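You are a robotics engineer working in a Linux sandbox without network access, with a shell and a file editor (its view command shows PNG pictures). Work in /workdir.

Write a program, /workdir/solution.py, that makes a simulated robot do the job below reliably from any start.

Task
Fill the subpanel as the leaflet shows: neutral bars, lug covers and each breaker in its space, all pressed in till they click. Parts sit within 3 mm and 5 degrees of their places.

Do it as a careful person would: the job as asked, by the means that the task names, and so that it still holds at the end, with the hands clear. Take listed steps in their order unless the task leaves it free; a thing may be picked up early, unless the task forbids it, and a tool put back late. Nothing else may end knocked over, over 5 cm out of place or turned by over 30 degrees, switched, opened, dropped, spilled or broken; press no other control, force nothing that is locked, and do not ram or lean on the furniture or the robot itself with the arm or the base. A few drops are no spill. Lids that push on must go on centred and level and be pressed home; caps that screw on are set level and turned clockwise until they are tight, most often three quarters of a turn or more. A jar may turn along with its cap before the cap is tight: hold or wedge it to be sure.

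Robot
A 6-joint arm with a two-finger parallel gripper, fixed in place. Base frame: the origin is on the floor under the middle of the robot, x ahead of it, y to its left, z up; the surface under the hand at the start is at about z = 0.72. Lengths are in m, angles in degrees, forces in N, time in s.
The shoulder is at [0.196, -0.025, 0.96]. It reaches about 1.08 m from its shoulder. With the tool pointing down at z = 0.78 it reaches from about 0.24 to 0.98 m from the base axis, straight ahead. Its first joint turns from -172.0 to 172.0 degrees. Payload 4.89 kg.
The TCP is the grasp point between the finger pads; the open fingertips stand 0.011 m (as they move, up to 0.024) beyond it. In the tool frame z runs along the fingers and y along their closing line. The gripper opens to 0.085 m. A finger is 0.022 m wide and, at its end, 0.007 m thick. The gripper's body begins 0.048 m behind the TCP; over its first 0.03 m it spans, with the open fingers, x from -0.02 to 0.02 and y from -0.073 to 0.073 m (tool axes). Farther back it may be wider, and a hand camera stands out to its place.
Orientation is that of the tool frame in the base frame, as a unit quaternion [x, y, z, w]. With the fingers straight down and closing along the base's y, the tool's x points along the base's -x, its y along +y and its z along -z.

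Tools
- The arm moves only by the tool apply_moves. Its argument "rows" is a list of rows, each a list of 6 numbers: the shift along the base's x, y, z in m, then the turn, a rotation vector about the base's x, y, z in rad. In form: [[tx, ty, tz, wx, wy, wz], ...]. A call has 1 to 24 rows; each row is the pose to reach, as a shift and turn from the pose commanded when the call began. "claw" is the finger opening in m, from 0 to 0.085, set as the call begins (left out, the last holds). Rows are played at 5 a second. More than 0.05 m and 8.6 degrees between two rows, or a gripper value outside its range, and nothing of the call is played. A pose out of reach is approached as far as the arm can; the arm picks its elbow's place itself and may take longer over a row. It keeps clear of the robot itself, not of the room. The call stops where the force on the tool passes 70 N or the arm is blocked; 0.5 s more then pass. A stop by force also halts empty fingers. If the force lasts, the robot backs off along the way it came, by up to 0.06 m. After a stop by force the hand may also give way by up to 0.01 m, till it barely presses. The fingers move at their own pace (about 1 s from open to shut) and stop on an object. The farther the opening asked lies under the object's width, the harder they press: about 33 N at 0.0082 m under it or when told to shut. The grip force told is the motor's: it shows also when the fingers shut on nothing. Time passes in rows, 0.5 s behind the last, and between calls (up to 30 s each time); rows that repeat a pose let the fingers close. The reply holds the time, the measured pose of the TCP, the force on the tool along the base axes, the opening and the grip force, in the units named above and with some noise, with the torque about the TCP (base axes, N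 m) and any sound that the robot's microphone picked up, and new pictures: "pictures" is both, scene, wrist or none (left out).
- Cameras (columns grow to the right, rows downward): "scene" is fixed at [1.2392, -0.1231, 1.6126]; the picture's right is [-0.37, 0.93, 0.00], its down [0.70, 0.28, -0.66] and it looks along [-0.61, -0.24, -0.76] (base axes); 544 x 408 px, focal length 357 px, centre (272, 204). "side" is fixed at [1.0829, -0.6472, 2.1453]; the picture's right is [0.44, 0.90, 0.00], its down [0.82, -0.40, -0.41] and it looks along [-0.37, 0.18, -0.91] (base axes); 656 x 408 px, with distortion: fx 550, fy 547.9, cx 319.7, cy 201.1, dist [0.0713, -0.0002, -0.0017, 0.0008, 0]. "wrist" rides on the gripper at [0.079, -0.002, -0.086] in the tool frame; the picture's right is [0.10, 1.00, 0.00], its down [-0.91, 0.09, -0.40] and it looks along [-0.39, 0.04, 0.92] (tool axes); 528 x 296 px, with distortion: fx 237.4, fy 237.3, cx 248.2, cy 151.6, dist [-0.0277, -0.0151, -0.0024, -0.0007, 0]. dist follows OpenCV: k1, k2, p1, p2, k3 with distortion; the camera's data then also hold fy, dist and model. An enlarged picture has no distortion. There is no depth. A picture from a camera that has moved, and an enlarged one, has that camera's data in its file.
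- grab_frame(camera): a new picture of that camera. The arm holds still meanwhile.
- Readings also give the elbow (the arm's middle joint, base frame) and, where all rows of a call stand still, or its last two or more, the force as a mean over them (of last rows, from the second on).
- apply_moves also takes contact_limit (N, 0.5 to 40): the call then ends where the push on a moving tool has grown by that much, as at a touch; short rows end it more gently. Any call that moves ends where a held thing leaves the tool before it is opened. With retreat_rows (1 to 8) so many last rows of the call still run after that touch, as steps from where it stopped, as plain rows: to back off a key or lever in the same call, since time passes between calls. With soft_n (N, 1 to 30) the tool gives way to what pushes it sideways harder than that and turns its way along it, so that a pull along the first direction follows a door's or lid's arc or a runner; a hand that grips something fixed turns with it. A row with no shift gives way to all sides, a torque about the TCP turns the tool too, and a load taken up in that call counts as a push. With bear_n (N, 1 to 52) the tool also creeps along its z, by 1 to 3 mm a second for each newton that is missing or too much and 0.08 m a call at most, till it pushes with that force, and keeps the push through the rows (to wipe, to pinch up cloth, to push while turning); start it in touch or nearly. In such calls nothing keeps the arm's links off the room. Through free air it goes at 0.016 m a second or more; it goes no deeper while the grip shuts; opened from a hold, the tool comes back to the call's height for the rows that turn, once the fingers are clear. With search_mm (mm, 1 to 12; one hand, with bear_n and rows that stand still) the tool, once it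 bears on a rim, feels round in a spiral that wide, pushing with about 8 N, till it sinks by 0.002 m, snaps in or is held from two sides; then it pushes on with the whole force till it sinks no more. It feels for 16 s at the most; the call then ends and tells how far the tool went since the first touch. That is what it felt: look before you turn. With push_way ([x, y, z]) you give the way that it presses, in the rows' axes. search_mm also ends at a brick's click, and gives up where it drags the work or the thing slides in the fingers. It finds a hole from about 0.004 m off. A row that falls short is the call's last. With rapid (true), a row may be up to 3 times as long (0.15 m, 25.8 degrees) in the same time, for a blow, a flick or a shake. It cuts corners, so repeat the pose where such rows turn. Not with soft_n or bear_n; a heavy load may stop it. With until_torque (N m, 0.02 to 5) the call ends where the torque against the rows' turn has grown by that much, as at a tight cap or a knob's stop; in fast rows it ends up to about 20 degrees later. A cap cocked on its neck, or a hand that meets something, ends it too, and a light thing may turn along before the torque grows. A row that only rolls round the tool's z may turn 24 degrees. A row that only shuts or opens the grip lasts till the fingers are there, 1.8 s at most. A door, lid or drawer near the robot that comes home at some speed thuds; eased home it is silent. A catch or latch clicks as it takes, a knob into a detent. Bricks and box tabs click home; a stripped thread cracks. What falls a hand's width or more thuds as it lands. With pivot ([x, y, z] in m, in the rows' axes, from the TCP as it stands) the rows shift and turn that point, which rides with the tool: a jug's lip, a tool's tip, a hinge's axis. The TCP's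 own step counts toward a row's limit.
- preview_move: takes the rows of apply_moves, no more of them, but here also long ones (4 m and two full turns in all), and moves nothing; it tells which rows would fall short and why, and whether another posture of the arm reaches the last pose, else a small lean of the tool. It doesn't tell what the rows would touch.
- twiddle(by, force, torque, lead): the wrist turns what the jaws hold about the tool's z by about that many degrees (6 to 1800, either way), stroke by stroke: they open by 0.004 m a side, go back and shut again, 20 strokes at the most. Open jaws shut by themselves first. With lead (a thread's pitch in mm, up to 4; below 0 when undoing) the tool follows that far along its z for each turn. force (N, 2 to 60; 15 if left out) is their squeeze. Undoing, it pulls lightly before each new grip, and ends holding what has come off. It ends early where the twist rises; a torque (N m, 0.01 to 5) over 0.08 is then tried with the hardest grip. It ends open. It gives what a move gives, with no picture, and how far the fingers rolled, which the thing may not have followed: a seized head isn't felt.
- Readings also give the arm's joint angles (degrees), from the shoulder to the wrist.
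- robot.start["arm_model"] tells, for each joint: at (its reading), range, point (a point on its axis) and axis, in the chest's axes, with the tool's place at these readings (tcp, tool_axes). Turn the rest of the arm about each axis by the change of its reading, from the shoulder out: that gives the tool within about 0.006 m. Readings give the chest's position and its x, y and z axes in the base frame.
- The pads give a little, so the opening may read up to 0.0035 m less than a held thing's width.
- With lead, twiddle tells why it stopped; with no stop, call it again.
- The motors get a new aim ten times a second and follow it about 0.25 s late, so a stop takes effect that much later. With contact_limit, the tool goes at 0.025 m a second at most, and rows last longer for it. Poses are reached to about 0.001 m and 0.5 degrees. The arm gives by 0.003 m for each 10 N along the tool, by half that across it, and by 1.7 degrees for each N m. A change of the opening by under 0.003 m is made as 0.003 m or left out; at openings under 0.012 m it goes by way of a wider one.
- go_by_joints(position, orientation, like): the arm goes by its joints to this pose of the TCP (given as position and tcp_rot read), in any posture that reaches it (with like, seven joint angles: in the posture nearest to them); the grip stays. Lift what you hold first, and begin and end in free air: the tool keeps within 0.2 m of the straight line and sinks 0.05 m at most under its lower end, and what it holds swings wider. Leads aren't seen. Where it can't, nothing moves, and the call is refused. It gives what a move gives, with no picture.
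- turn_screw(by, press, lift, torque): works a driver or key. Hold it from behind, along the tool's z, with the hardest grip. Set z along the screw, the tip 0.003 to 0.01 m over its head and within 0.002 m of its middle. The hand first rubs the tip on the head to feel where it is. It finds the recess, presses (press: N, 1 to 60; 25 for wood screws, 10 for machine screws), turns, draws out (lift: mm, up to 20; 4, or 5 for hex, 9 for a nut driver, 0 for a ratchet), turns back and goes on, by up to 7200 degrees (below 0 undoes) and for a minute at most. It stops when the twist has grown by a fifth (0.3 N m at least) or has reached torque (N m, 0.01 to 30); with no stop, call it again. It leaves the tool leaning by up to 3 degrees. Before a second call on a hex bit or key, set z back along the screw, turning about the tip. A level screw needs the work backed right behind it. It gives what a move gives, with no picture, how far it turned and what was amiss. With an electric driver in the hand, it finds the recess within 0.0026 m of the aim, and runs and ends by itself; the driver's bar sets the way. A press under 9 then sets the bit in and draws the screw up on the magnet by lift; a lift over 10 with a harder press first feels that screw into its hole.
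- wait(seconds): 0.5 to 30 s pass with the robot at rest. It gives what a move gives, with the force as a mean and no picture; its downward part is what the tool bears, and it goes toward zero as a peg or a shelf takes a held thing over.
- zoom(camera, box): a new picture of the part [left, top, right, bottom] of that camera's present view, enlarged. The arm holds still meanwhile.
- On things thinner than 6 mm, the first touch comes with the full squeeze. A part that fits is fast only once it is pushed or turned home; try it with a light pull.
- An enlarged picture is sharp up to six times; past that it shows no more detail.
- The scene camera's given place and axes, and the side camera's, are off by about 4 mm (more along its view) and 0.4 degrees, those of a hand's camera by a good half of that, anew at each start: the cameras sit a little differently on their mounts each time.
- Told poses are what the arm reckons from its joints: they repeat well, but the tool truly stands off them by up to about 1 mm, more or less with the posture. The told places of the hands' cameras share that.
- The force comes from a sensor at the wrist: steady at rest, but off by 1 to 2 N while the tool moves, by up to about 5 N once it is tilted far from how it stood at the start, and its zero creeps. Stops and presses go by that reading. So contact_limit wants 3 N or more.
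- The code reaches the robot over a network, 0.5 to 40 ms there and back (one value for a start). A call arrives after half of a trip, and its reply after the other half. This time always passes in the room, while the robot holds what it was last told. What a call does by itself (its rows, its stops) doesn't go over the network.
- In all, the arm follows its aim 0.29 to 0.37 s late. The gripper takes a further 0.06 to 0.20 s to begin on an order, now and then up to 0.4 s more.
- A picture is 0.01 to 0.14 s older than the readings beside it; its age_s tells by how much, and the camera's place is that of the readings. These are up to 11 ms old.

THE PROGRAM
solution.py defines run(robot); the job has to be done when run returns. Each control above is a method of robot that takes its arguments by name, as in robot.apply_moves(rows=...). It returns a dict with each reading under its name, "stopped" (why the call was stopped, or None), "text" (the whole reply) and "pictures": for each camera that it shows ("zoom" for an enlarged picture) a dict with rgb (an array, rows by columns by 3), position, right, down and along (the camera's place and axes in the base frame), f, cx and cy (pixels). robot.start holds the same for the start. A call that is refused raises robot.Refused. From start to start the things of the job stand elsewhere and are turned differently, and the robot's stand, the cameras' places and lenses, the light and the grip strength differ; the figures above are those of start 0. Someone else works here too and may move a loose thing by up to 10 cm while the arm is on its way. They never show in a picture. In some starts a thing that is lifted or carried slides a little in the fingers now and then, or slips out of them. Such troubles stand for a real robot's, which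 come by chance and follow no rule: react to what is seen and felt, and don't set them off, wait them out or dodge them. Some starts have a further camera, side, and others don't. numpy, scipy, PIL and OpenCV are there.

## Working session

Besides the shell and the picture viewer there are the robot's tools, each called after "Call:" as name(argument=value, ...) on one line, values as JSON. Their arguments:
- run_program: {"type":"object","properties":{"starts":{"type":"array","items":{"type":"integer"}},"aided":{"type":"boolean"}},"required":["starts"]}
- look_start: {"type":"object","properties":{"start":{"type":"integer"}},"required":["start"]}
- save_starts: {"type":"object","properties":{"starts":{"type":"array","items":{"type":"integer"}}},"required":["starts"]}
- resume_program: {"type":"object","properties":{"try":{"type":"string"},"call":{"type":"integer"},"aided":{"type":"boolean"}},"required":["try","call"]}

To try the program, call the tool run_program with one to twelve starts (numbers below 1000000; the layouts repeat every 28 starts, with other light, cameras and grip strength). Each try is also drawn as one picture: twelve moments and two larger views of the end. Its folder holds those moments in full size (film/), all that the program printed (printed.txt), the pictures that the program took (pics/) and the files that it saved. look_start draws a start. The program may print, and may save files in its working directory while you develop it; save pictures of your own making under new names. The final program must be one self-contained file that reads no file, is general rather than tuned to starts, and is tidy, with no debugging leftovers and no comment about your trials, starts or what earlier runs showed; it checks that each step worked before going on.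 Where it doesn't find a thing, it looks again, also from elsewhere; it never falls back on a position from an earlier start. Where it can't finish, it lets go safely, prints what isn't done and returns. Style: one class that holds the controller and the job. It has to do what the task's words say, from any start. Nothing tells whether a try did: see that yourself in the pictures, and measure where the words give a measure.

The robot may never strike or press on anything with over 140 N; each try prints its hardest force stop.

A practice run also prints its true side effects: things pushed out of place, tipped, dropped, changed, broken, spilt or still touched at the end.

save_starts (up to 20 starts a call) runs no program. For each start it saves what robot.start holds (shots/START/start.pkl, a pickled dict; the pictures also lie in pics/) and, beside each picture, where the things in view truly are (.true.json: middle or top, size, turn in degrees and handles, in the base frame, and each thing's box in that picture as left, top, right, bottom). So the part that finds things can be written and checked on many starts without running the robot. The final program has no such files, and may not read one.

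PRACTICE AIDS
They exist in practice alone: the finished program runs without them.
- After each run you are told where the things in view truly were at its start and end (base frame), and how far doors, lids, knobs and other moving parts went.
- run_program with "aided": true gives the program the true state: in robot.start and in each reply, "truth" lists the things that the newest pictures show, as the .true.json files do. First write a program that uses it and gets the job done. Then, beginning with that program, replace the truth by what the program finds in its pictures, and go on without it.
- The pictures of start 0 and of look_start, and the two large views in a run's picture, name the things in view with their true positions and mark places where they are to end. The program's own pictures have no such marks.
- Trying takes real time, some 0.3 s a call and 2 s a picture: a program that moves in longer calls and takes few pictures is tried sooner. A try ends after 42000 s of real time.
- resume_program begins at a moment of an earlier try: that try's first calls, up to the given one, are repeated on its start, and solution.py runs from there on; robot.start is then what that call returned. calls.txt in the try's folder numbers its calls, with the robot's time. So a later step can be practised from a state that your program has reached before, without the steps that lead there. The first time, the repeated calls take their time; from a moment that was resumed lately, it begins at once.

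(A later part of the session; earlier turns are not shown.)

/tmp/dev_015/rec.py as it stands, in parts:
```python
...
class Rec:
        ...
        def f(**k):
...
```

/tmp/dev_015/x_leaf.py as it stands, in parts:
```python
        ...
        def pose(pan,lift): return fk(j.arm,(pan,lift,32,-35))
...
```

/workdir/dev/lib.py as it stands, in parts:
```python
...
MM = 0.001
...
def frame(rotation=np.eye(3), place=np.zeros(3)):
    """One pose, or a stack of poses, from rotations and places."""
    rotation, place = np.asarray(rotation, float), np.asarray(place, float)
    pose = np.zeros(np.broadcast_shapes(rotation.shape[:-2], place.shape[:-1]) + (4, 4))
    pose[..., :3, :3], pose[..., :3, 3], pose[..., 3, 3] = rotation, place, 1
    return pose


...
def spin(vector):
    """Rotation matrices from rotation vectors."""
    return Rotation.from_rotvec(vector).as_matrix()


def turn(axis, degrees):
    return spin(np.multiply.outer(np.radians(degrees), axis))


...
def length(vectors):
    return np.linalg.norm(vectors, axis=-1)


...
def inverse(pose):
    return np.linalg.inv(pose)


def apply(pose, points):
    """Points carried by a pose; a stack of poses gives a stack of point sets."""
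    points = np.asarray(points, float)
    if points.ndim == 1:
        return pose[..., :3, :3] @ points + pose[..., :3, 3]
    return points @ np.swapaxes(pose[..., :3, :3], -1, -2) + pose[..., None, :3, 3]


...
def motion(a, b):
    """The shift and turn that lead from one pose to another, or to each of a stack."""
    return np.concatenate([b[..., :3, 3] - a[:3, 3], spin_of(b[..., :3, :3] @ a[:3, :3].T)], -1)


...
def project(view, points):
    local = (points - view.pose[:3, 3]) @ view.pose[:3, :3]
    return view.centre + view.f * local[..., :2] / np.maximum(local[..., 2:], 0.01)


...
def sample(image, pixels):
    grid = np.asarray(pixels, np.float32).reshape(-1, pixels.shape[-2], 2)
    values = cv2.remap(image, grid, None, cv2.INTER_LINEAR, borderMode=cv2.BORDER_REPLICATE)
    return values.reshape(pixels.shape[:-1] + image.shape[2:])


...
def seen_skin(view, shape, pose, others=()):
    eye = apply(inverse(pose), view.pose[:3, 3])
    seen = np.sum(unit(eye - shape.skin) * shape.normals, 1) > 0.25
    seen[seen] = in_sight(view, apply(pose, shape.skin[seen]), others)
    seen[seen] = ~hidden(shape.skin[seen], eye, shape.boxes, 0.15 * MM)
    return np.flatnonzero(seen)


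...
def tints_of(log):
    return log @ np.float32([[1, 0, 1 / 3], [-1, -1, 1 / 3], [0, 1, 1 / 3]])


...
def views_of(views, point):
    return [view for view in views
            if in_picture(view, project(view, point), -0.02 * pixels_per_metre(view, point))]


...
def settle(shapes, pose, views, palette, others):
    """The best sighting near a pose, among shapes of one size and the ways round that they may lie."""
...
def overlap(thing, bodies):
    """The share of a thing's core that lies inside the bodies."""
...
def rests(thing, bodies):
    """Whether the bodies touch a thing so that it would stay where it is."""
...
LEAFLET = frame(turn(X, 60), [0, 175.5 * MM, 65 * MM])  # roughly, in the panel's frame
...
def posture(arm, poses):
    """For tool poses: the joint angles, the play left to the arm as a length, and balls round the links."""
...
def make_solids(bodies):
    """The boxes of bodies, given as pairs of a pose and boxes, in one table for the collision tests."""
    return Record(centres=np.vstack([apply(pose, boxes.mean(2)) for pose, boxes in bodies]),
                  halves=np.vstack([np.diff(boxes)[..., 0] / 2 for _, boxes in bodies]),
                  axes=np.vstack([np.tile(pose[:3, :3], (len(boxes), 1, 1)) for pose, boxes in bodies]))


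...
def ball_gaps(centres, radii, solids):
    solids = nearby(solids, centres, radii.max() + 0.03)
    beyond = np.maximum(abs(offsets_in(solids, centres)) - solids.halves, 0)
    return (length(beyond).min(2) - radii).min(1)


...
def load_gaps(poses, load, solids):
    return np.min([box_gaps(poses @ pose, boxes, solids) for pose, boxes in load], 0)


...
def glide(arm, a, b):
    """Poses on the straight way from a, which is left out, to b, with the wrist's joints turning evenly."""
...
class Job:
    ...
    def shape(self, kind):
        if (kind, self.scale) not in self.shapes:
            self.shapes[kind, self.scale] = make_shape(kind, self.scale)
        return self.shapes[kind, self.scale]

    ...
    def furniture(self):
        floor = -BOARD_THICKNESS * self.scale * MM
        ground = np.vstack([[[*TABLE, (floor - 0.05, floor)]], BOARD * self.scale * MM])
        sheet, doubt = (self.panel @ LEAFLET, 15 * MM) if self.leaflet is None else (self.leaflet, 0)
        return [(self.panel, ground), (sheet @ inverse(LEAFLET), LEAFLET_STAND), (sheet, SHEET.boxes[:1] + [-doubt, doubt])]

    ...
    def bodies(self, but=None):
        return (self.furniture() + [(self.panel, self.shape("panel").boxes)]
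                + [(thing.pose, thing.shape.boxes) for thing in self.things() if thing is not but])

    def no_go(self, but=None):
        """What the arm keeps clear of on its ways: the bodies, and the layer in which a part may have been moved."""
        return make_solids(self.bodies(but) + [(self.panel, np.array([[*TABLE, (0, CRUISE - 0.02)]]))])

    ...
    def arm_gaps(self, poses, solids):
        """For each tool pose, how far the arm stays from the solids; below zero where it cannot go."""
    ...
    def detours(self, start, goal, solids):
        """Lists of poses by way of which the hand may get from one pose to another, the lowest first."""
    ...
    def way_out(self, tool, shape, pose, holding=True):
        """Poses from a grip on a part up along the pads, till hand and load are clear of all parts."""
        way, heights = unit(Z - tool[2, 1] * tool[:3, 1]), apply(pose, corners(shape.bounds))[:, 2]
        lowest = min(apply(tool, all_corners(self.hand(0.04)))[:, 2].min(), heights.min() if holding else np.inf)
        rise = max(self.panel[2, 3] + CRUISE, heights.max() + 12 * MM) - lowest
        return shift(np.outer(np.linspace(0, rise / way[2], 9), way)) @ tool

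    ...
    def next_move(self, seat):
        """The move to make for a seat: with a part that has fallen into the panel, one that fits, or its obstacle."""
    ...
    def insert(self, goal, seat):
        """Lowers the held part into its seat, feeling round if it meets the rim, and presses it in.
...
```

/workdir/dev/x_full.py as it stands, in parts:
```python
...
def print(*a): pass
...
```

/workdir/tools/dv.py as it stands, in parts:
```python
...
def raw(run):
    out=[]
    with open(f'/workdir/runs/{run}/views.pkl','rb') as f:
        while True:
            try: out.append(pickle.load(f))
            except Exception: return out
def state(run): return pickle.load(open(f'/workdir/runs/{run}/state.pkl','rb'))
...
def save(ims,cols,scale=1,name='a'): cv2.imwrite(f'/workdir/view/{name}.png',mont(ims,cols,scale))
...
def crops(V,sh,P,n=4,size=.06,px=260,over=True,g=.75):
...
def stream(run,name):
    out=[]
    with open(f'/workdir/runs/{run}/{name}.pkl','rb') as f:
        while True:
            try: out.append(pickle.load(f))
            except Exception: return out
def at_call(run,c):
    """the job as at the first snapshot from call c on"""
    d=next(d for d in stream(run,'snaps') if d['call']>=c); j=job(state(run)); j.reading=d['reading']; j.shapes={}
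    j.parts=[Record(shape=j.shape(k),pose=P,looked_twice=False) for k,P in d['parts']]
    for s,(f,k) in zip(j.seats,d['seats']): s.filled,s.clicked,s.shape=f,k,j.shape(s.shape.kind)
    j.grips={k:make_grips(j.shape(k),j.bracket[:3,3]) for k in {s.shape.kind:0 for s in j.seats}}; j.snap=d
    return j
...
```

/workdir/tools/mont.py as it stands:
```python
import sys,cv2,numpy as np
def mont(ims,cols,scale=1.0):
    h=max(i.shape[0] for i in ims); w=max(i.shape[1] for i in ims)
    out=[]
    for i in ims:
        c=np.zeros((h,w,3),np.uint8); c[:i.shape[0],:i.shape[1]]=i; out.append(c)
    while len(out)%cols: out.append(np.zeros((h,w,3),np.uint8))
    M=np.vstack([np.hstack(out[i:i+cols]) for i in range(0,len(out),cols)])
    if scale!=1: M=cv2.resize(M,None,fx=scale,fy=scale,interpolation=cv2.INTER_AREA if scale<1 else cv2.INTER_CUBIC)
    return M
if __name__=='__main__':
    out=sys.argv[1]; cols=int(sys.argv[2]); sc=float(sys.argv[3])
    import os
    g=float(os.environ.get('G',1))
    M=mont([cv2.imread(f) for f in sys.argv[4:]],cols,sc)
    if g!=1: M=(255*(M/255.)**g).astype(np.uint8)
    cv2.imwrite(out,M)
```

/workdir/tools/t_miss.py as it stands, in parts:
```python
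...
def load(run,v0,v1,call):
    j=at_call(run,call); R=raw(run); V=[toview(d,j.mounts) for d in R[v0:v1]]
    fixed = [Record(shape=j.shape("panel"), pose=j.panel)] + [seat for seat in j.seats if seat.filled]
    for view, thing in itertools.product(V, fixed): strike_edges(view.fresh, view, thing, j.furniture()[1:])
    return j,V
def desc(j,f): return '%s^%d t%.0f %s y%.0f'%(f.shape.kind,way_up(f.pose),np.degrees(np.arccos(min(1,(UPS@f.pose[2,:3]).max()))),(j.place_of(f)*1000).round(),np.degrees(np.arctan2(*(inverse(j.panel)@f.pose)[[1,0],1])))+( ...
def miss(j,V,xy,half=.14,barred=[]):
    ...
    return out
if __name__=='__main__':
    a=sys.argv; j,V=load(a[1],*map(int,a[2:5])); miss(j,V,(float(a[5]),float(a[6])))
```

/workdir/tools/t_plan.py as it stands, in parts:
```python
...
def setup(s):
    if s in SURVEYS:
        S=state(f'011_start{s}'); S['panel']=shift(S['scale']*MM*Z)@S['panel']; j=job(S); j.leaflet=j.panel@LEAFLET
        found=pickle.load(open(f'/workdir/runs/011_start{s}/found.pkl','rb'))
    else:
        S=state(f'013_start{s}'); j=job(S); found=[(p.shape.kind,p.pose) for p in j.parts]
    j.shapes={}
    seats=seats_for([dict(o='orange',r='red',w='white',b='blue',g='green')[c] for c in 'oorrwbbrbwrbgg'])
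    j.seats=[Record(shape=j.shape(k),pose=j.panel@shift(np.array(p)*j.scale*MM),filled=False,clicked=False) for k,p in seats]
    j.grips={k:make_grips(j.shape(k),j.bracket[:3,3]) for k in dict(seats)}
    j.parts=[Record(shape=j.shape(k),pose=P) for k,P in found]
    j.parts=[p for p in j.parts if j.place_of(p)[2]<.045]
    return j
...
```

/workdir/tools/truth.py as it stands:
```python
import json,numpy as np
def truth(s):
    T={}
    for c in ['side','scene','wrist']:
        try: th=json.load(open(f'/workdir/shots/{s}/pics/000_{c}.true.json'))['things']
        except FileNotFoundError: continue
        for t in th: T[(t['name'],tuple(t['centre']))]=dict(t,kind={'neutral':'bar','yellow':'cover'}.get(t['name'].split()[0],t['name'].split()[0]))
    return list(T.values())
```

View /workdir/view/a.png

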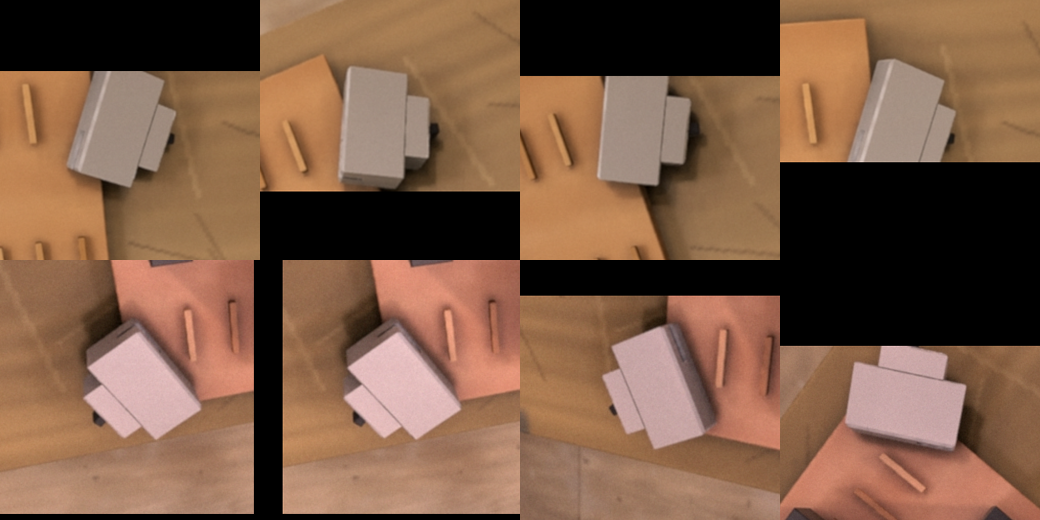

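```bash
cd /workdir && cat > /tmp/t5.py <<'E'
import sys; sys.path.insert(0,'/workdir/tools')
from dv import *
lean=lambda T:np.degrees(np.arccos(np.clip(-T[2,2],-1,1)))
for c in (1424,1456):
    S=stream('017_start2','snaps'); d=[d for d in S if d['call']==c][-1]
    j=at_call('017_start2',c); j.parts=[Record(shape=j.shape(k),pose=P,looked_twice=False) for k,P in d['parts']]; j.misses=[]; j.least_gap=(4 if c<1430 else 10)*MM
    seat=[s for s in j.seats[2:] if not s.filled][0]
    got=[]; j.pick=lambda t:got.append(t); j.next_move(seat)(); take=got[0]; part=take.part
    j.reading['width']=take.opening
    way=j.way_out(part.pose@take.hold,part.shape,part.pose,False); goal=way[-1]
    E_=np.stack([j.tool,goal]); print(lean(goal).round(),posture(j.arm,E_)[:2],j.arm_gaps(E_,j.no_go())*1000,load_gaps(E_,j.load(),j.no_go())*1000, j.arm_gaps(way,make_solids(j.bodies()))*1000)
    for keys in list(j.detours(j.tool,goal,j.no_go()))[:20:3]:
        path=np.concatenate([glide(j.arm,a,b) for a,b in zip([j.tool]+keys,keys+[goal])])
        a=j.arm_gaps(path,j.no_go()); l=load_gaps(path,j.load(),j.no_go()); an,p,_,_=posture(j.arm,path); print(len(keys),len(path),'arm',a.argmin(),(a.min()*1000).round(),'play',(p.min()*1000).round(),an[p.argmin()].round(),'load',l.argmin(),(l.min()*1000).round())
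E
python3 /tmp/t5.py; python3 tools/lg.py 017_start2 1427 1434 | cut -c1-120
```

```text
60.0 (array([[ -99.94,   60.48,   41.64,  100.36,  106.77,   80.21],
       [-118.94,   68.  ,   38.56,   73.32,   36.71,   50.74]]), array([0.1 , 0.01])) [21.17  5.32] [30.   25.86] [4.16 4.62 5.32 5.32 5.32 5.32 5.32 5.32 5.32]
0 38 arm 18 -39.0 play 5.0 [-119.   68.   39.   73.   37.   51.] load 37 26.0
4 43 arm 28 -12.0 play 5.0 [-119.   67.   38.   71.   37.   51.] load 42 26.0
4 46 arm 29 -16.0 play 5.0 [-119.   66.   37.   70.   37.   51.] load 45 26.0
2 45 arm 19 -43.0 play -12.0 [-111.   73.   10.   63.   68.   63.] load 44 26.0
4 48 arm 30 -24.0 play 5.0 [-119.   65.   36.   67.   37.   51.] load 47 26.0
4 49 arm 31 -11.0 play 5.0 [-119.   64.   34.   64.   37.   51.] load 48 26.0
4 53 arm 32 -35.0 play -35.0 [-111.   71.    5.   59.   63.   50.] load 52 26.0
73.0 (array([[ -96.54,   56.94,   49.14,  106.52,  106.34,   97.56],
       [-119.58,   73.72,   29.8 ,   52.14,   27.5 ,   35.31]]), array([0.12, 0.  ])) [36.84  2.1 ] [30. 20.] [2.11 2.11 2.11 2.11 2.11 2.11 2.1  2.1  2.1 ]
0 54 arm 19 -71.0 play -60.0 [-107.   80.    0.   58.   73.   70.] load 53 20.0
4 57 arm 39 -60.0 play -60.0 [-113.   82.    0.   55.   58.   34.] load 56 20.0
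4 60 arm 35 -62.0 play -60.0 [-110.   80.    0.   56.   63.   34.] load 59 20.0
2 60 arm 21 -60.0 play -60.0 [-106.   77.    0.   59.   79.   75.] load 59 20.0
4 62 arm 36 -60.0 play -60.0 [-107.   78.    0.   59.   68.   34.] load 61 20.0
4 64 arm 36 -60.0 play -60.0 [-110.   75.    0.   58.   69.   35.] load 63 20.0
4 67 arm 32 -60.0 play -60.0 [-104.   73.    0.   64.   79.   35.] load 66 20.0
1427/707 ERR there is no clear way [<lambda> pick approach travel] [-550 76 134]
1428/707 PICK red up 3 [-553 89 -4] lean 45 w76+9 gap 7
1431/708 fit approach red sup 0.87 n120 (0.0 -0.5 0.1|-0.1 0.0 0.0) w85.0 true [-2.5 0.9 -0.2]
1432/708 ! [the upper arm leant on something up to 16 N] [0.1 2.5 2.8]
1432/708 ERR the arm touched something [<lambda> pick slide] [-557 94 9]
1433/708 ! [the upper arm leant on something up to 6 N] [0.1 2.4 1.7]
```

```bash
cd /workdir && cat > /tmp/t6.py <<'E'
import sys; sys.path.insert(0,'/workdir/tools')
from dv import *
c=1428
S=stream('017_start2','snaps'); d=[d for d in S if d['call']==c][-1]
j=at_call('017_start2',c); j.parts=[Record(shape=j.shape(k),pose=P,looked_twice=False) for k,P in d['parts']]
R=raw('017_start2'); T=R[707]['tool']; T=frame(T[:3,:3],apply(j.panel,np.array([-557,94,9])*MM))
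a,p,b,r=posture(j.arm,T[None]); sol=make_solids(j.furniture()); print(a,p)
print(np.array([ball_gaps(b[:,i:i+1],r[i:i+1],sol)[0] for i in range(len(r))])[:20]*1000)
print(apply(inverse(j.leaflet),b[0,:13])*1000)
print('leaflet',(motion(LEAFLET,inverse(j.panel)@j.leaflet)*1000).round(1))
E
python3 /tmp/t6.py; ls /tmp/*.py | head -50; grep -h "leant" runs/013_start*/log.txt | head -20 | cut -c1-200
```

```text
[[-117.37   69.05   46.04   95.69   48.3    61.88]] [0.01]
[108.22  98.91  89.89  81.24  73.04  65.37  58.36  52.14  48.46  49.43 311.51  28.18   8.18 336.96 356.79 344.9  335.6  315.27 295.13 275.25]
[[ -83.32  352.86 -149.82]
 [-101.32  355.25 -138.77]
 [-119.31  357.65 -127.73]
 [-137.31  360.04 -116.68]
 [-155.31  362.44 -105.63]
 [-173.3   364.83  -94.59]
 [-191.3   367.23  -83.54]
 [-209.29  369.62  -72.49]
 [-227.29  372.02  -61.45]
 [-245.29  374.41  -50.4 ]
 [-282.17  392.03  -61.17]
 [-271.63  380.7   -41.54]
 [-261.09  369.36  -21.91]]
leaflet [ 12.5   1.5  -0.3  -0.    0.  -16.6]
/tmp/a.py
/tmp/b.py
/tmp/c.py
/tmp/d.py
/tmp/e.py
/tmp/f.py
/tmp/l.py
/tmp/r.py
/tmp/t.py
/tmp/t1.py
/tmp/t2.py
/tmp/t3.py
/tmp/t4.py
/tmp/t5.py
/tmp/t6.py
[145s c111 v68]    ! ['the forearm leant on something, up to 8 N'] [0.1, -1.1, 0.7]
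[145s c111 v68] -5 68.0 [-5.0, 68.0] 7.4 the forearm leant on something
[145s c112 v68]    ! ['the forearm leant on something, up to 7 N'] [-0.2, -0.7, 0.3]
[148s c115 v68]    ! ['the forearm leant on something, up to 9 N'] [0.3, -1.0, 0.8]
[148s c115 v68] -12 67.0 [-12.0, 67.0] 6.8 the forearm leant on something
[149s c116 v68]    ! ['the forearm leant on something, up to 10 N'] [-0.5, -0.9, 0.7]
[153s c125 v68]    ! ['the forearm leant on something, up to 14 N'] [-0.3, -0.7, 0.8]
[153s c125 v68] -19 67.5 [-19.1, 67.5] -4.8 the forearm leant on something
[154s c126 v68]    ! ['the forearm leant on something, up to 13 N'] [0.2, -0.6, 0.5]
[160s c135 v68]    ! ['the upper arm leant on something, up to 10 N'] [0.2, -0.9, 1.2]
[160s c135 v68] -26 66.0 [-26.0, 66.1] -5.1 the upper arm leant on somethi
[160s c136 v68]    ! ['the upper arm leant on something, up to 14 N'] [-0.2, -0.5, 0.6]
[165s c144 v68]    ! ['the upper arm leant on something, up to 16 N'] [0.0, -0.1, 1.1]
[165s c144 v68] -33 64.75 [-33.0, 64.7] -0.7 the upper arm leant on somethi
[165s c145 v68]    ! ['the upper arm leant on something, up to 16 N'] [0.2, -0.9, 0.7]
[168s c149 v68]    ! ['the upper arm leant on something, up to 13 N'] [-0.1, 0.3, 1.5]
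[168s c149 v68] -40 63.5 [-40.0, 63.6] 5.5 the upper arm leant on somethi
[169s c150 v68]    ! ['the upper arm leant on something, up to 18 N'] [0.3, -0.1, 1.0]
[171s c152 v68]    ! ['the upper arm leant on something, up to 5 N'] [0.7, 0.0, 1.3]
RuntimeError: the upper arm leant on something
```

```bash
cd /workdir && cat dev/x_leaf.py dev/x_probe.py | cut -c1-220; for d in runs/012_* runs/013_*; do echo $d $(ls $d | tr '\n' ' '); grep -h "leant" $d/log.txt | grep -v '!' | cut -d']' -f2- | cut -c1-45 | tr '\n' ';'; done
```

```text
def fk(arm,q):
    pan,lift,bend,pitch=q; P=turn(Z,pan); s=lambda a:np.array([np.sin(np.radians(a)),0,np.cos(np.radians(a))])
    R=P@turn(Y,pitch)@DOWN
    hub=arm.origin+P@(arm.upper*s(lift)+arm.fore*s(lift+bend)+arm.aside*Y+arm.wrist*s(90+pitch))
    return frame(R,hub+arm.hand*R[:,2])
def run(robot):
    j=Job(Rec(robot)); hits=[]
    try:
        j.sight_panel(); j.tag='panel'; j.measure_panel(); j.tag='leaf'; j.measure_leaflet(); j.tag='leaflet'; j.read_leaflet()
        note((inverse(j.panel)@j.leaflet)[:3,3]*1000,''.join(s.shape.kind[0] for s in j.seats))
        j.tag='survey'; j.survey([(j.panel,j.shape('panel').bounds[None])]); note(len(j.parts),'parts')
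    except Exception: note(_tb.format_exc()); print('failed')
    try:
        sol=make_solids([(j.leaflet,SHEET.boxes[:1])])
        def pose(pan,lift): return fk(j.arm,(pan,lift,32,-35))
        def gap(pan,lift): return ball_gaps(*posture(j.arm,pose(pan,lift)[None])[2:],sol)[0]
        first=True
        for pan in range(-5,-101,-7):
            L=[l for l in np.arange(40,72,.25) if gap(pan,l)<.008]
            if not L: continue
            if first: j.travel(pose(pan,L[0]-10)); first=False
            j.slide(pose(pan,min(L[0]-5,j.reading['joint angles'][1])),.02); j.slide(pose(pan,L[0]-1),.01)
            for l in L:
                try: j.follow(pose(pan,l)[None])
                except RuntimeError as e:
                    a=j.reading['joint angles']; note(pan,l,a[:2],'%.1f'%(1000*gap(*a[:2])),str(e)[:30]); hits.append((l,a,str(e))); break
                if j.tool[2,3]<j.panel[2,3]+.11: note(pan,'low',l,'%.1f'%(1000*gap(pan,l))); hits.append((l,j.reading['joint angles'],'free')); break
            try: j.slide(pose(pan,l-9),.02)
            except RuntimeError: pass
    except Exception: note(_tb.format_exc()); print('failed')
    j.hits=hits; note('done',j.robot.spent); dump_state(j)
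def run(robot):
    j=Job(Rec(robot)); rng=np.random.default_rng(0); out=[]
    tool=j.tool
    n=0
    while n<700:
        pan=np.radians(rng.uniform(-135,-70) if n%3 else rng.uniform(-70,40)); r=rng.uniform(.45,.95)
        p=np.array([.06+r*np.cos(pan),r*np.sin(pan),rng.uniform(.73,1.15)])
        R=turn(turn(Z,rng.uniform(0,360))@X,rng.uniform(0,65))@turn(Z,rng.uniform(0,360))@DOWN
        P=frame(R,p); a,easy,_,_=posture(j.arm,P[None])
        if not easy[0]: continue
        a0=posture(j.arm,tool[None])[0]
        path=between(tool,P,(a[0,0]-a[0,5])-(a0[0,0]-a0[0,5]),stride=.25,degrees=45)
        rows=np.hstack([path[:,:3,3]-tool[:3,3],spin_of(path[:,:3,:3]@tool[:3,:3].T)])
        try: t=robot.preview_move(rows=rows.tolist())
        except robot.Refused as e: t=dict(text='REF '+str(e))
        if n==0: note(t)
        out.append((path,t['text'])); n+=1
    _pk.dump((j.arm,out),open('probe.pkl','wb')); note('done')
runs/012_start0 calls.txt film film.png log.txt pics printed.txt solution.py state.pkl views.pkl
runs/012_start21 calls.txt film film.png log.txt pics printed.txt solution.py state.pkl views.pkl
runs/012_start5 calls.txt film film.png log.txt pics printed.txt solution.py state.pkl views.pkl
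runs/013_start10 calls.txt film film.png log.txt pics printed.txt solution.py state.pkl views.pkl
 -5 68.0 [-5.0, 68.0] 7.4 the forearm leant o; -12 67.0 [-12.0, 67.0] 6.8 the forearm leant; -19 67.5 [-19.1, 67.5] -4.8 the forearm lean; -26 66.0 [-26.0, 66.1] -5.1 the upper arm le; -33 64.75 [-33.0, 64.7] -0.7 the upper arm l; -40 63.5 [-40.0, 63.6] 5.5 the upper arm lea;RuntimeError: the upper arm leant on somethin;runs/013_start13 calls.txt film film.png log.txt pics printed.txt solution.py state.pkl views.pkl
 -26 69.25 [-26.0, 69.3] 3.6 the upper arm le; -33 64.5 [-33.0, 64.6] 4.7 the upper arm lea; -40 63.0 [-40.0, 63.2] 4.2 the upper arm lea; -47 61.5 [-47.0, 61.7] 4.6 the upper arm lea; -54 60.75 [-54.0, 60.8] 3.3 the upper arm le; -61 59.75 [-60.9, 59.9] 3.6 the upper arm le; -68 59.25 [-68.0, 59.5] 3.3 the upper arm le; -75 59.5 [-74.9, 59.6] 2.4 the upper arm lea; -82 60.0 [-82.0, 60.1] 2.5 the upper arm lea; -89 61.25 [-89.0, 61.2] 3.1 the upper arm le; -96 63.25 [-96.0, 63.5] 2.7 the upper arm le;runs/013_start14 calls.txt film film.png log.txt pics printed.txt solution.py state.pkl views.pkl
 -26 67.0 [-26.0, 67.0] 6.5 the forearm leant; -33 67.75 [-33.0, 67.6] 7.6 the forearm lean; -40 67.25 [-40.0, 67.4] -0.1 the forearm lea; -47 66.75 [-47.0, 66.9] -6.7 the upper arm l; -54 65.5 [-54.0, 65.3] -0.6 the upper arm le; -61 64.0 [-61.0, 64.2] 4.1 the upper arm lea; -68 63.75 [-67.9, 63.7] 6.7 the upper arm le; -75 63.75 [-75.0, 63.5] 8.0 the upper arm le; -82 64.0 [-81.9, 64.1] 4.0 the upper arm lea; -89 64.25 [-89.0, 64.3] 3.2 the upper arm le; -96 65.25 [-96.0, 65.1] 0.4 the upper arm le;runs/013_start2 calls.txt film film.png log.txt pics printed.txt solution.py state.pkl views.pkl
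RuntimeError: the forearm leant on something; -19 71.25 [-19.0, 71.1] -8.3 the forearm lea; -26 68.5 [-26.0, 68.6] -5.6 the forearm lean; -33 67.5 [-32.9, 67.6] -1.2 the upper arm le; -40 65.5 [-40.0, 65.6] 0.8 the upper arm lea; -47 64.75 [-47.0, 64.6] 8.1 the upper arm le;RuntimeError: the upper arm leant on somethin;runs/013_start25 calls.txt film film.png log.txt pics printed.txt solution.py state.pkl views.pkl
 -5 67.75 [-5.0, 67.7] 7.8 the forearm leant ; -12 68.0 [-12.0, 67.9] 7.7 the forearm leant; -19 68.25 [-19.0, 68.2] 1.6 the upper arm le; -26 66.5 [-26.0, 66.4] 5.3 the upper arm lea; -33 65.0 [-33.0, 64.9] 8.0 the upper arm lea; -40 64.5 [-40.0, 64.4] 8.3 the upper arm lea;RuntimeError: the upper arm leant on somethin;runs/013_start6 calls.txt film film.png log.txt pics printed.txt solution.py state.pkl views.pkl
 -19 69.5 [-19.0, 69.6] -12.9 the forearm lea; -26 69.0 [-26.1, 68.9] -8.2 the forearm lean; -33 65.5 [-33.1, 65.4] 1.9 the upper arm lea; -40 64.75 [-40.1, 64.4] 9.4 the upper arm le;RuntimeError: the upper arm leant on somethin;
```

```bash
cd /workdir && cat > tools/t_elbow.py <<'E'
import sys; sys.path.insert(0,'/workdir/tools')
from dv import *
D=[]
for s in (2,6,10,13,14,25):
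    S=state(f'013_start{s}')
    for l,a,t in S['hits']:
        if 'leant' in t or t=='free': D.append((s,S['arm'].origin,S['leaflet'],a[0],a[1],a[3],'F' if 'forearm' in t else 'U' if 'upper' in t else '-'))
S=state('017_start2'); D.append((99,S['arm'].origin,S['leaflet'],-117.37,69.05-.2,46.04,'U'))
def armframe(o,pan,lift): return frame(turn(Z,pan)@turn(Y,lift),o)  # z along upper arm, y left, x down/forward
if __name__=='__main__':
    im=np.full((620,1000,3),255,np.uint8); k=2.2
    P=lambda t,l:(int((t-150)*k),int(600-(l+60)*k*.8))
    from scipy.optimize import linprog
    for s,o,L,pan,lift,bend,kind in D:
        e=apply(inverse(armframe(o,pan,lift))@L,np.c_[np.linspace(-.21,.21,85),np.full(85,.297),np.zeros(85)])*1000
        for n,l,t in e:
            if n<100:
                c=cv2.applyColorMap(np.uint8([[np.clip((n-40)/60*255,0,255)]]),cv2.COLORMAP_JET)[0,0].tolist()
                cv2.circle(im,P(t,l),3 if kind!='-' else 1,c,-1)
        for n,l,t in e[::7]:
            if n<95 and -60<l<260 and t>300: cv2.putText(im,'%d'%n+kind.lower()*(kind=='F'),P(t,l),0,.33,(0,0,0),1,cv2.LINE_AA)
    cv2.line(im,P(425,-60),P(425,300),(0,0,0)); cv2.line(im,P(150,138),P(600,138),(0,0,0)); cv2.line(im,P(150,0),P(600,0),(0,0,0))
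    cv2.imwrite('/workdir/view/a.png',im)
E
python3 tools/t_elbow.py
```

```text
(no output)
```

View /workdir/view/a.png

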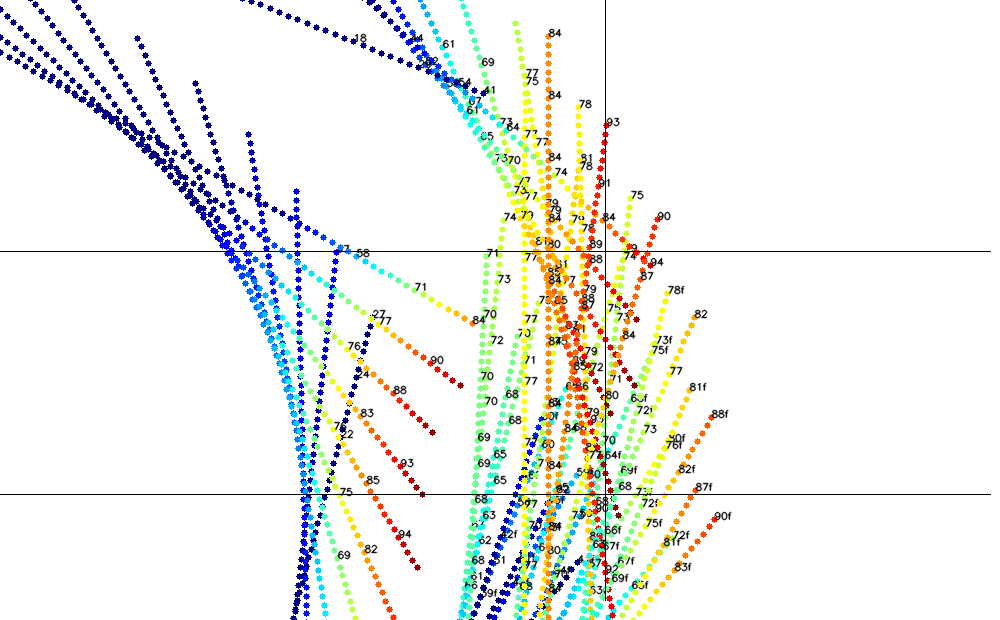

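```bash
cd /workdir && cat > /tmp/t7.py <<'E'
import sys; sys.path.insert(0,'/workdir/tools')
from t_elbow import *
from scipy.optimize import least_squares
edge=np.vstack([np.c_[np.linspace(-.21,.21,141),np.full(141,.297),np.full(141,z)] for z in(0,-.005)]+[np.c_[np.full(20,x),np.linspace(.24,.297,20),np.zeros(20)] for x in(-.21,.21)])
U=np.array([apply(inverse(armframe(o,pan,lift))@L,edge)*1000 for s,o,L,pan,lift,bend,kind in D])
F=np.array([apply(inverse(armframe(o,pan,lift)@frame(turn(Y,bend),.425*Z))@L,edge)*1000 for s,o,L,pan,lift,bend,kind in D])
K=np.array([d[-1] for d in D]); S=np.array([d[0] for d in D])
def sbox(P,c,h,rv): q=abs((P-c)@spin(rv))-h; return (length(np.maximum(q,0))+np.minimum(q.max(-1),0)).min(1)
def scyl(P,c,r,h,rv=np.zeros(3)): Q=(P-c)@spin(rv); q=np.stack([length(Q[...,[0,2]])-r,abs(Q[...,1])-h],-1); return (length(np.maximum(q,0))+np.minimum(q.max(-1),0)).min(1)
def scap(P,c,r,h,rv=np.zeros(3)): Q=(P-c)@spin(rv); Q[...,1]=np.maximum(abs(Q[...,1])-h,0); return (length(Q)-r).min(1)
tube=lambda r:np.where(U[...,2]<400,length(U[...,:2]-[0,138])-r,99).min(1)
rng=np.random.default_rng(0)
def fit(name,f,x0,sd,want):
    def res(x):
        g=f(x); return np.r_[np.where(K==want,g,np.minimum(g,0)),(x-x0)/sd*.7]
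    r=min((least_squares(res,x0+sd*rng.normal(size=len(x0))*(i>0),loss='soft_l1',f_scale=3) for i in range(10)),key=lambda r:r.cost)
    g=f(r.x); print(name,r.x.round(2),'rms %.1f'%g[K==want].std(),g[K==want].round().astype(int),'min other %.0f'%g[K!=want].min())
A=np.array
fit('cyl',lambda x:np.minimum(tube(x[0]),scyl(U,[0,x[1],x[2]],x[3],x[4])),A([47,138,415,75,70.]),A([5,15,15,10,15.]),'U')
fit('cap',lambda x:np.minimum(tube(x[0]),scap(U,[0,x[1],x[2]],x[3],x[4],x[5]*X)),A([47,138,415,80,30.,0]),A([5,15,15,10,15.,.5]),'U')
fit('box',lambda x:np.minimum(tube(x[0]),sbox(U,[0,x[1],x[2]],x[3:6],x[6:9])),A([47,138,415,70,70,70,0,0,0.]),A([5,15,15,10,15,15,.3,.5,.3]),'U')
ft=lambda:np.where(F[...,2]>60,length(F[...,:2])-42,99).min(1)
fit('Fcap',lambda x:np.minimum(ft(),scap(F,[0,x[0],x[1]],x[2],x[3],x[4]*X)),A([10,15,65,20,0.]),A([15,15,10,15,.8]),'F')
fit('Fbox',lambda x:np.minimum(ft(),sbox(F,[0,x[0],x[1]],x[2:5],x[5:8])),A([10,15,58,58,70,0,0,0.]),A([15,15,10,15,15,.3,.3,.3]),'F')
print(S[K=='U'],S[K=='F'])
E
python3 /tmp/t7.py
```

```text
cyl [ 46.17 142.6  411.98  79.16  80.96] rms 3.2 [ 1 -4  3 -4  3 -7 -4  2  0  1  1  1  0  0  0 -1 -1  0 -1 -6 -1  0  2  3 -1 -2 -7  6  3  6  6  0] min other -4
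cap [ 46.16 124.91 413.5   78.18  41.68  -0.53] rms 3.0 [-1  1 -2  4  0 -3  0 -1  0  1  1  1  0  0  0 -1 -1  0 -1 -5  1  2  0  0 -4 -2 -2  4  6 10  6  2] min other -4
box [ 46.19 151.21 406.5   70.3   58.5   76.4    0.94   0.09   0.1 ] rms 3.5 [ 2 -5 -3 -1 -3 -6 -5 -1  0  1  1  1  0  0  0 -1 -1  0 -1 -6 -1  4  8  7  1  0 -2  7  4  4  3 -1] min other -1
Fcap [-0.7  26.69 55.93 42.77 -0.72] rms 3.0 [ -1   2   1   2 -10   1   0   0  -2   1   1  -1] min other 0
Fbox [25.06 34.83 54.98 54.49 43.23 -0.33 -0.09  0.01] rms 0.9 [ 1  1  0  0 -1  1 -1  1 -2  0  0 -1] min other -1
[ 2  2  2  6  6 10 10 10 13 13 13 13 13 13 13 13 13 13 13 14 14 14 14 14 14 14 14 25 25 25 25 99] [ 2  2  6  6 10 10 10 14 14 14 25 25]
```

```bash
cd /workdir && sed -i '/^fit(/d;/^print(S/d' /tmp/t7.py && cat >> /tmp/t7.py <<'E'
def fit2(f,x0,sd,want,n=60,show=4):
    def res(x):
        g=f(x); return np.r_[np.where(K==want,g,np.minimum(g,0)),(x-x0)/sd*.7]
    R=sorted((least_squares(res,x0+sd*rng.normal(size=len(x0)),loss='soft_l1',f_scale=2,x_scale=sd,max_nfev=60) for i in range(n)),key=lambda r:r.cost)
    for r in R[:show]:
        g=f(r.x); print('%.0f'%r.cost,r.x.round(2),'rms %.1f'%g[K==want].std(),' '.join('%d'%v for v in g[K==want].round()),'other %.0f'%g[K!=want].min())
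fit2(lambda x:np.minimum(tube(46.2),sbox(U,x[:3],x[3:6],x[6:9])),A([0,138,415,62,62,70,0,0,0.]),A([5,20,20,10,15,15,.8,.8,.8]),'U',150)
E
time python3 /tmp/t7.py
```

```text
78 [  9.05 140.18 391.25  91.27  28.37  65.32   0.51  -1.27  -1.01] rms 2.7 0 2 -3 5 0 -3 -1 -2 0 1 1 1 0 0 0 -1 -1 0 -1 -4 0 1 -1 -2 -2 -1 4 2 6 9 4 1 other -4
83 [  2.14 143.38 377.73  69.74  91.29  36.56  -0.58   0.27  -0.09] rms 3.1 -3 2 -2 3 0 -3 -1 -1 0 1 1 1 0 0 0 -1 -1 0 -1 -5 0 2 0 -2 -3 0 3 10 5 9 5 -1 other -1
85 [  1.79 137.72 375.71  64.97  85.11  44.85  -0.51   0.41  -0.02] rms 4.1 0 -1 -1 1 1 -7 -3 -1 0 1 1 1 0 0 0 -1 -1 0 -1 -6 -3 1 2 0 -1 -1 3 19 -1 4 4 0 other 6
85 [ -2.48 138.99 410.03  81.24  94.98  33.55  -0.51   0.62  -0.2 ] rms 2.6 0 -2 -6 6 -1 -5 -4 -4 0 1 1 1 0 0 0 -1 -1 0 -1 -6 -1 1 0 2 -2 -1 2 -2 1 5 2 1 other -7
real	1m4.432s
user	1m3.574s
sys	0m0.073s
```

```bash
cd /workdir && cat > /tmp/t4.py <<'E'
import sys; sys.path.insert(0,'/workdir/tools')
from t_miss import *
ims=[]
for a,xy in((('017_start2',219,229,403),(315,195)),(('017_start2',229,253,492),(315,195))):
    j,V=load(*a); F=miss(j,V,xy); print()
    f=[p for p in at_call('017_start2',902).parts if p.shape.kind=='bar'][0]; near=views_of(V,apply(f.pose,f.shape.centre))
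    g=settle([f.shape],f.pose,near,j.palette,j.bodies()); print('true',desc(j,g),overlap(g,j.bodies()),rests(g,j.bodies()))
    for v in near[:4]:
        c=seen_skin(v,f.shape,f.pose); c=c[f.shape.normals[c]@f.pose[2,:3]>.6]
        if len(c): print('  ',np.median(tints_of(sample(v.log,project(v,apply(f.pose,f.shape.skin[c])))),0)-j.grey)
    ims+=crops(V,f.shape,g.pose,4,.07,over=False,g=1)
save(ims,4)
E
python3 /tmp/t4.py
```

```text
bar^5 t0 [313. 196.  -4.] y126 m0.55 | 0.65 | bar^5 t12 [309. 194.   9.] y127 sup0.65 paint0.51 n1122 ov0.00 False
bar^5 t14 [293. 177.  -9.] y-54 m0.35 | 0.49 | bar^3 t43 [307. 192.   8.] y-52 sup0.51 paint0.56 n855 ov0.20 True
bar^5 t0 [334. 211.  -4.] y126 m0.26 | 0.61 | bar^5 t26 [312. 196.  11.] y127 sup0.62 paint0.50 n1059 ov0.01 False
bar^1 t0 [307. 193.   4.] y126 m0.25 | 0.29 | bar^5 t0 [309. 198.  12.] y-53 sup0.38 paint0.32 n1076 ov0.00 False
bar^1 t0 [328. 208.  -6.] y126 m0.17 | 0.20 | bar^1 t15 [309. 202.  17.] y71 sup0.35 paint0.18 n1428 ov0.00 False
bar^1 t14 [285. 177.   9.] y36 m0.14 | 0.29 | bar^1 t36 [309. 202.  30.] y71 sup0.33 paint0.15 n1451 ov0.00 False

true bar^5 t5 [312. 196.   5.] y127 sup0.60 paint0.58 n1072 0.0 False
   [ 0.06 -0.08  0.24]
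   [ 0.06 -0.08  0.19]
   [ 0.03 -0.04  0.35]
   [ 0.03 -0.04  0.36]
bar^5 t0 [313. 196.  -4.] y126 m0.74 | 0.55 | bar^5 t7 [311. 195.   5.] y127 sup0.57 paint0.77 n960 ov0.01 False
bar^5 t14 [297. 179.  -9.] y-54 m0.47 | 0.48 | bar^5 t7 [297. 184.   4.] y-53 sup0.49 paint0.67 n930 ov0.09 False
bar^1 t0 [310. 196.  -6.] y126 m0.36 | 0.27 | bar^5 t0 [310. 197.   6.] y-55 sup0.47 paint0.61 n936 ov0.01 False
bar^5 t0 [334. 211.  -4.] y126 m0.35 | 0.55 | bar^5 t7 [311. 195.   5.] y127 sup0.57 paint0.77 n962 ov0.03 False
bar^2 t0 [310. 193.  -4.] y126 m0.22 | 0.45 | bar^5 t6 [311. 195.   3.] y-53 sup0.60 paint0.80 n952 ov0.04 False
bar^1 t0 [331. 211.  -6.] y126 m0.19 | 0.30 | bar^5 t0 [310. 196.   3.] y-54 sup0.42 paint0.77 n930 ov0.02 False

true bar^5 t0 [311. 196.   6.] y127 sup0.50 paint0.80 n935 0.016194331983805668 False
   [ 0.03 -0.07  0.23]
   [ 0.03 -0.07  0.26]
   [ 0.04 -0.06  0.37]
   [ 0.03 -0.03  0.3 ]
```

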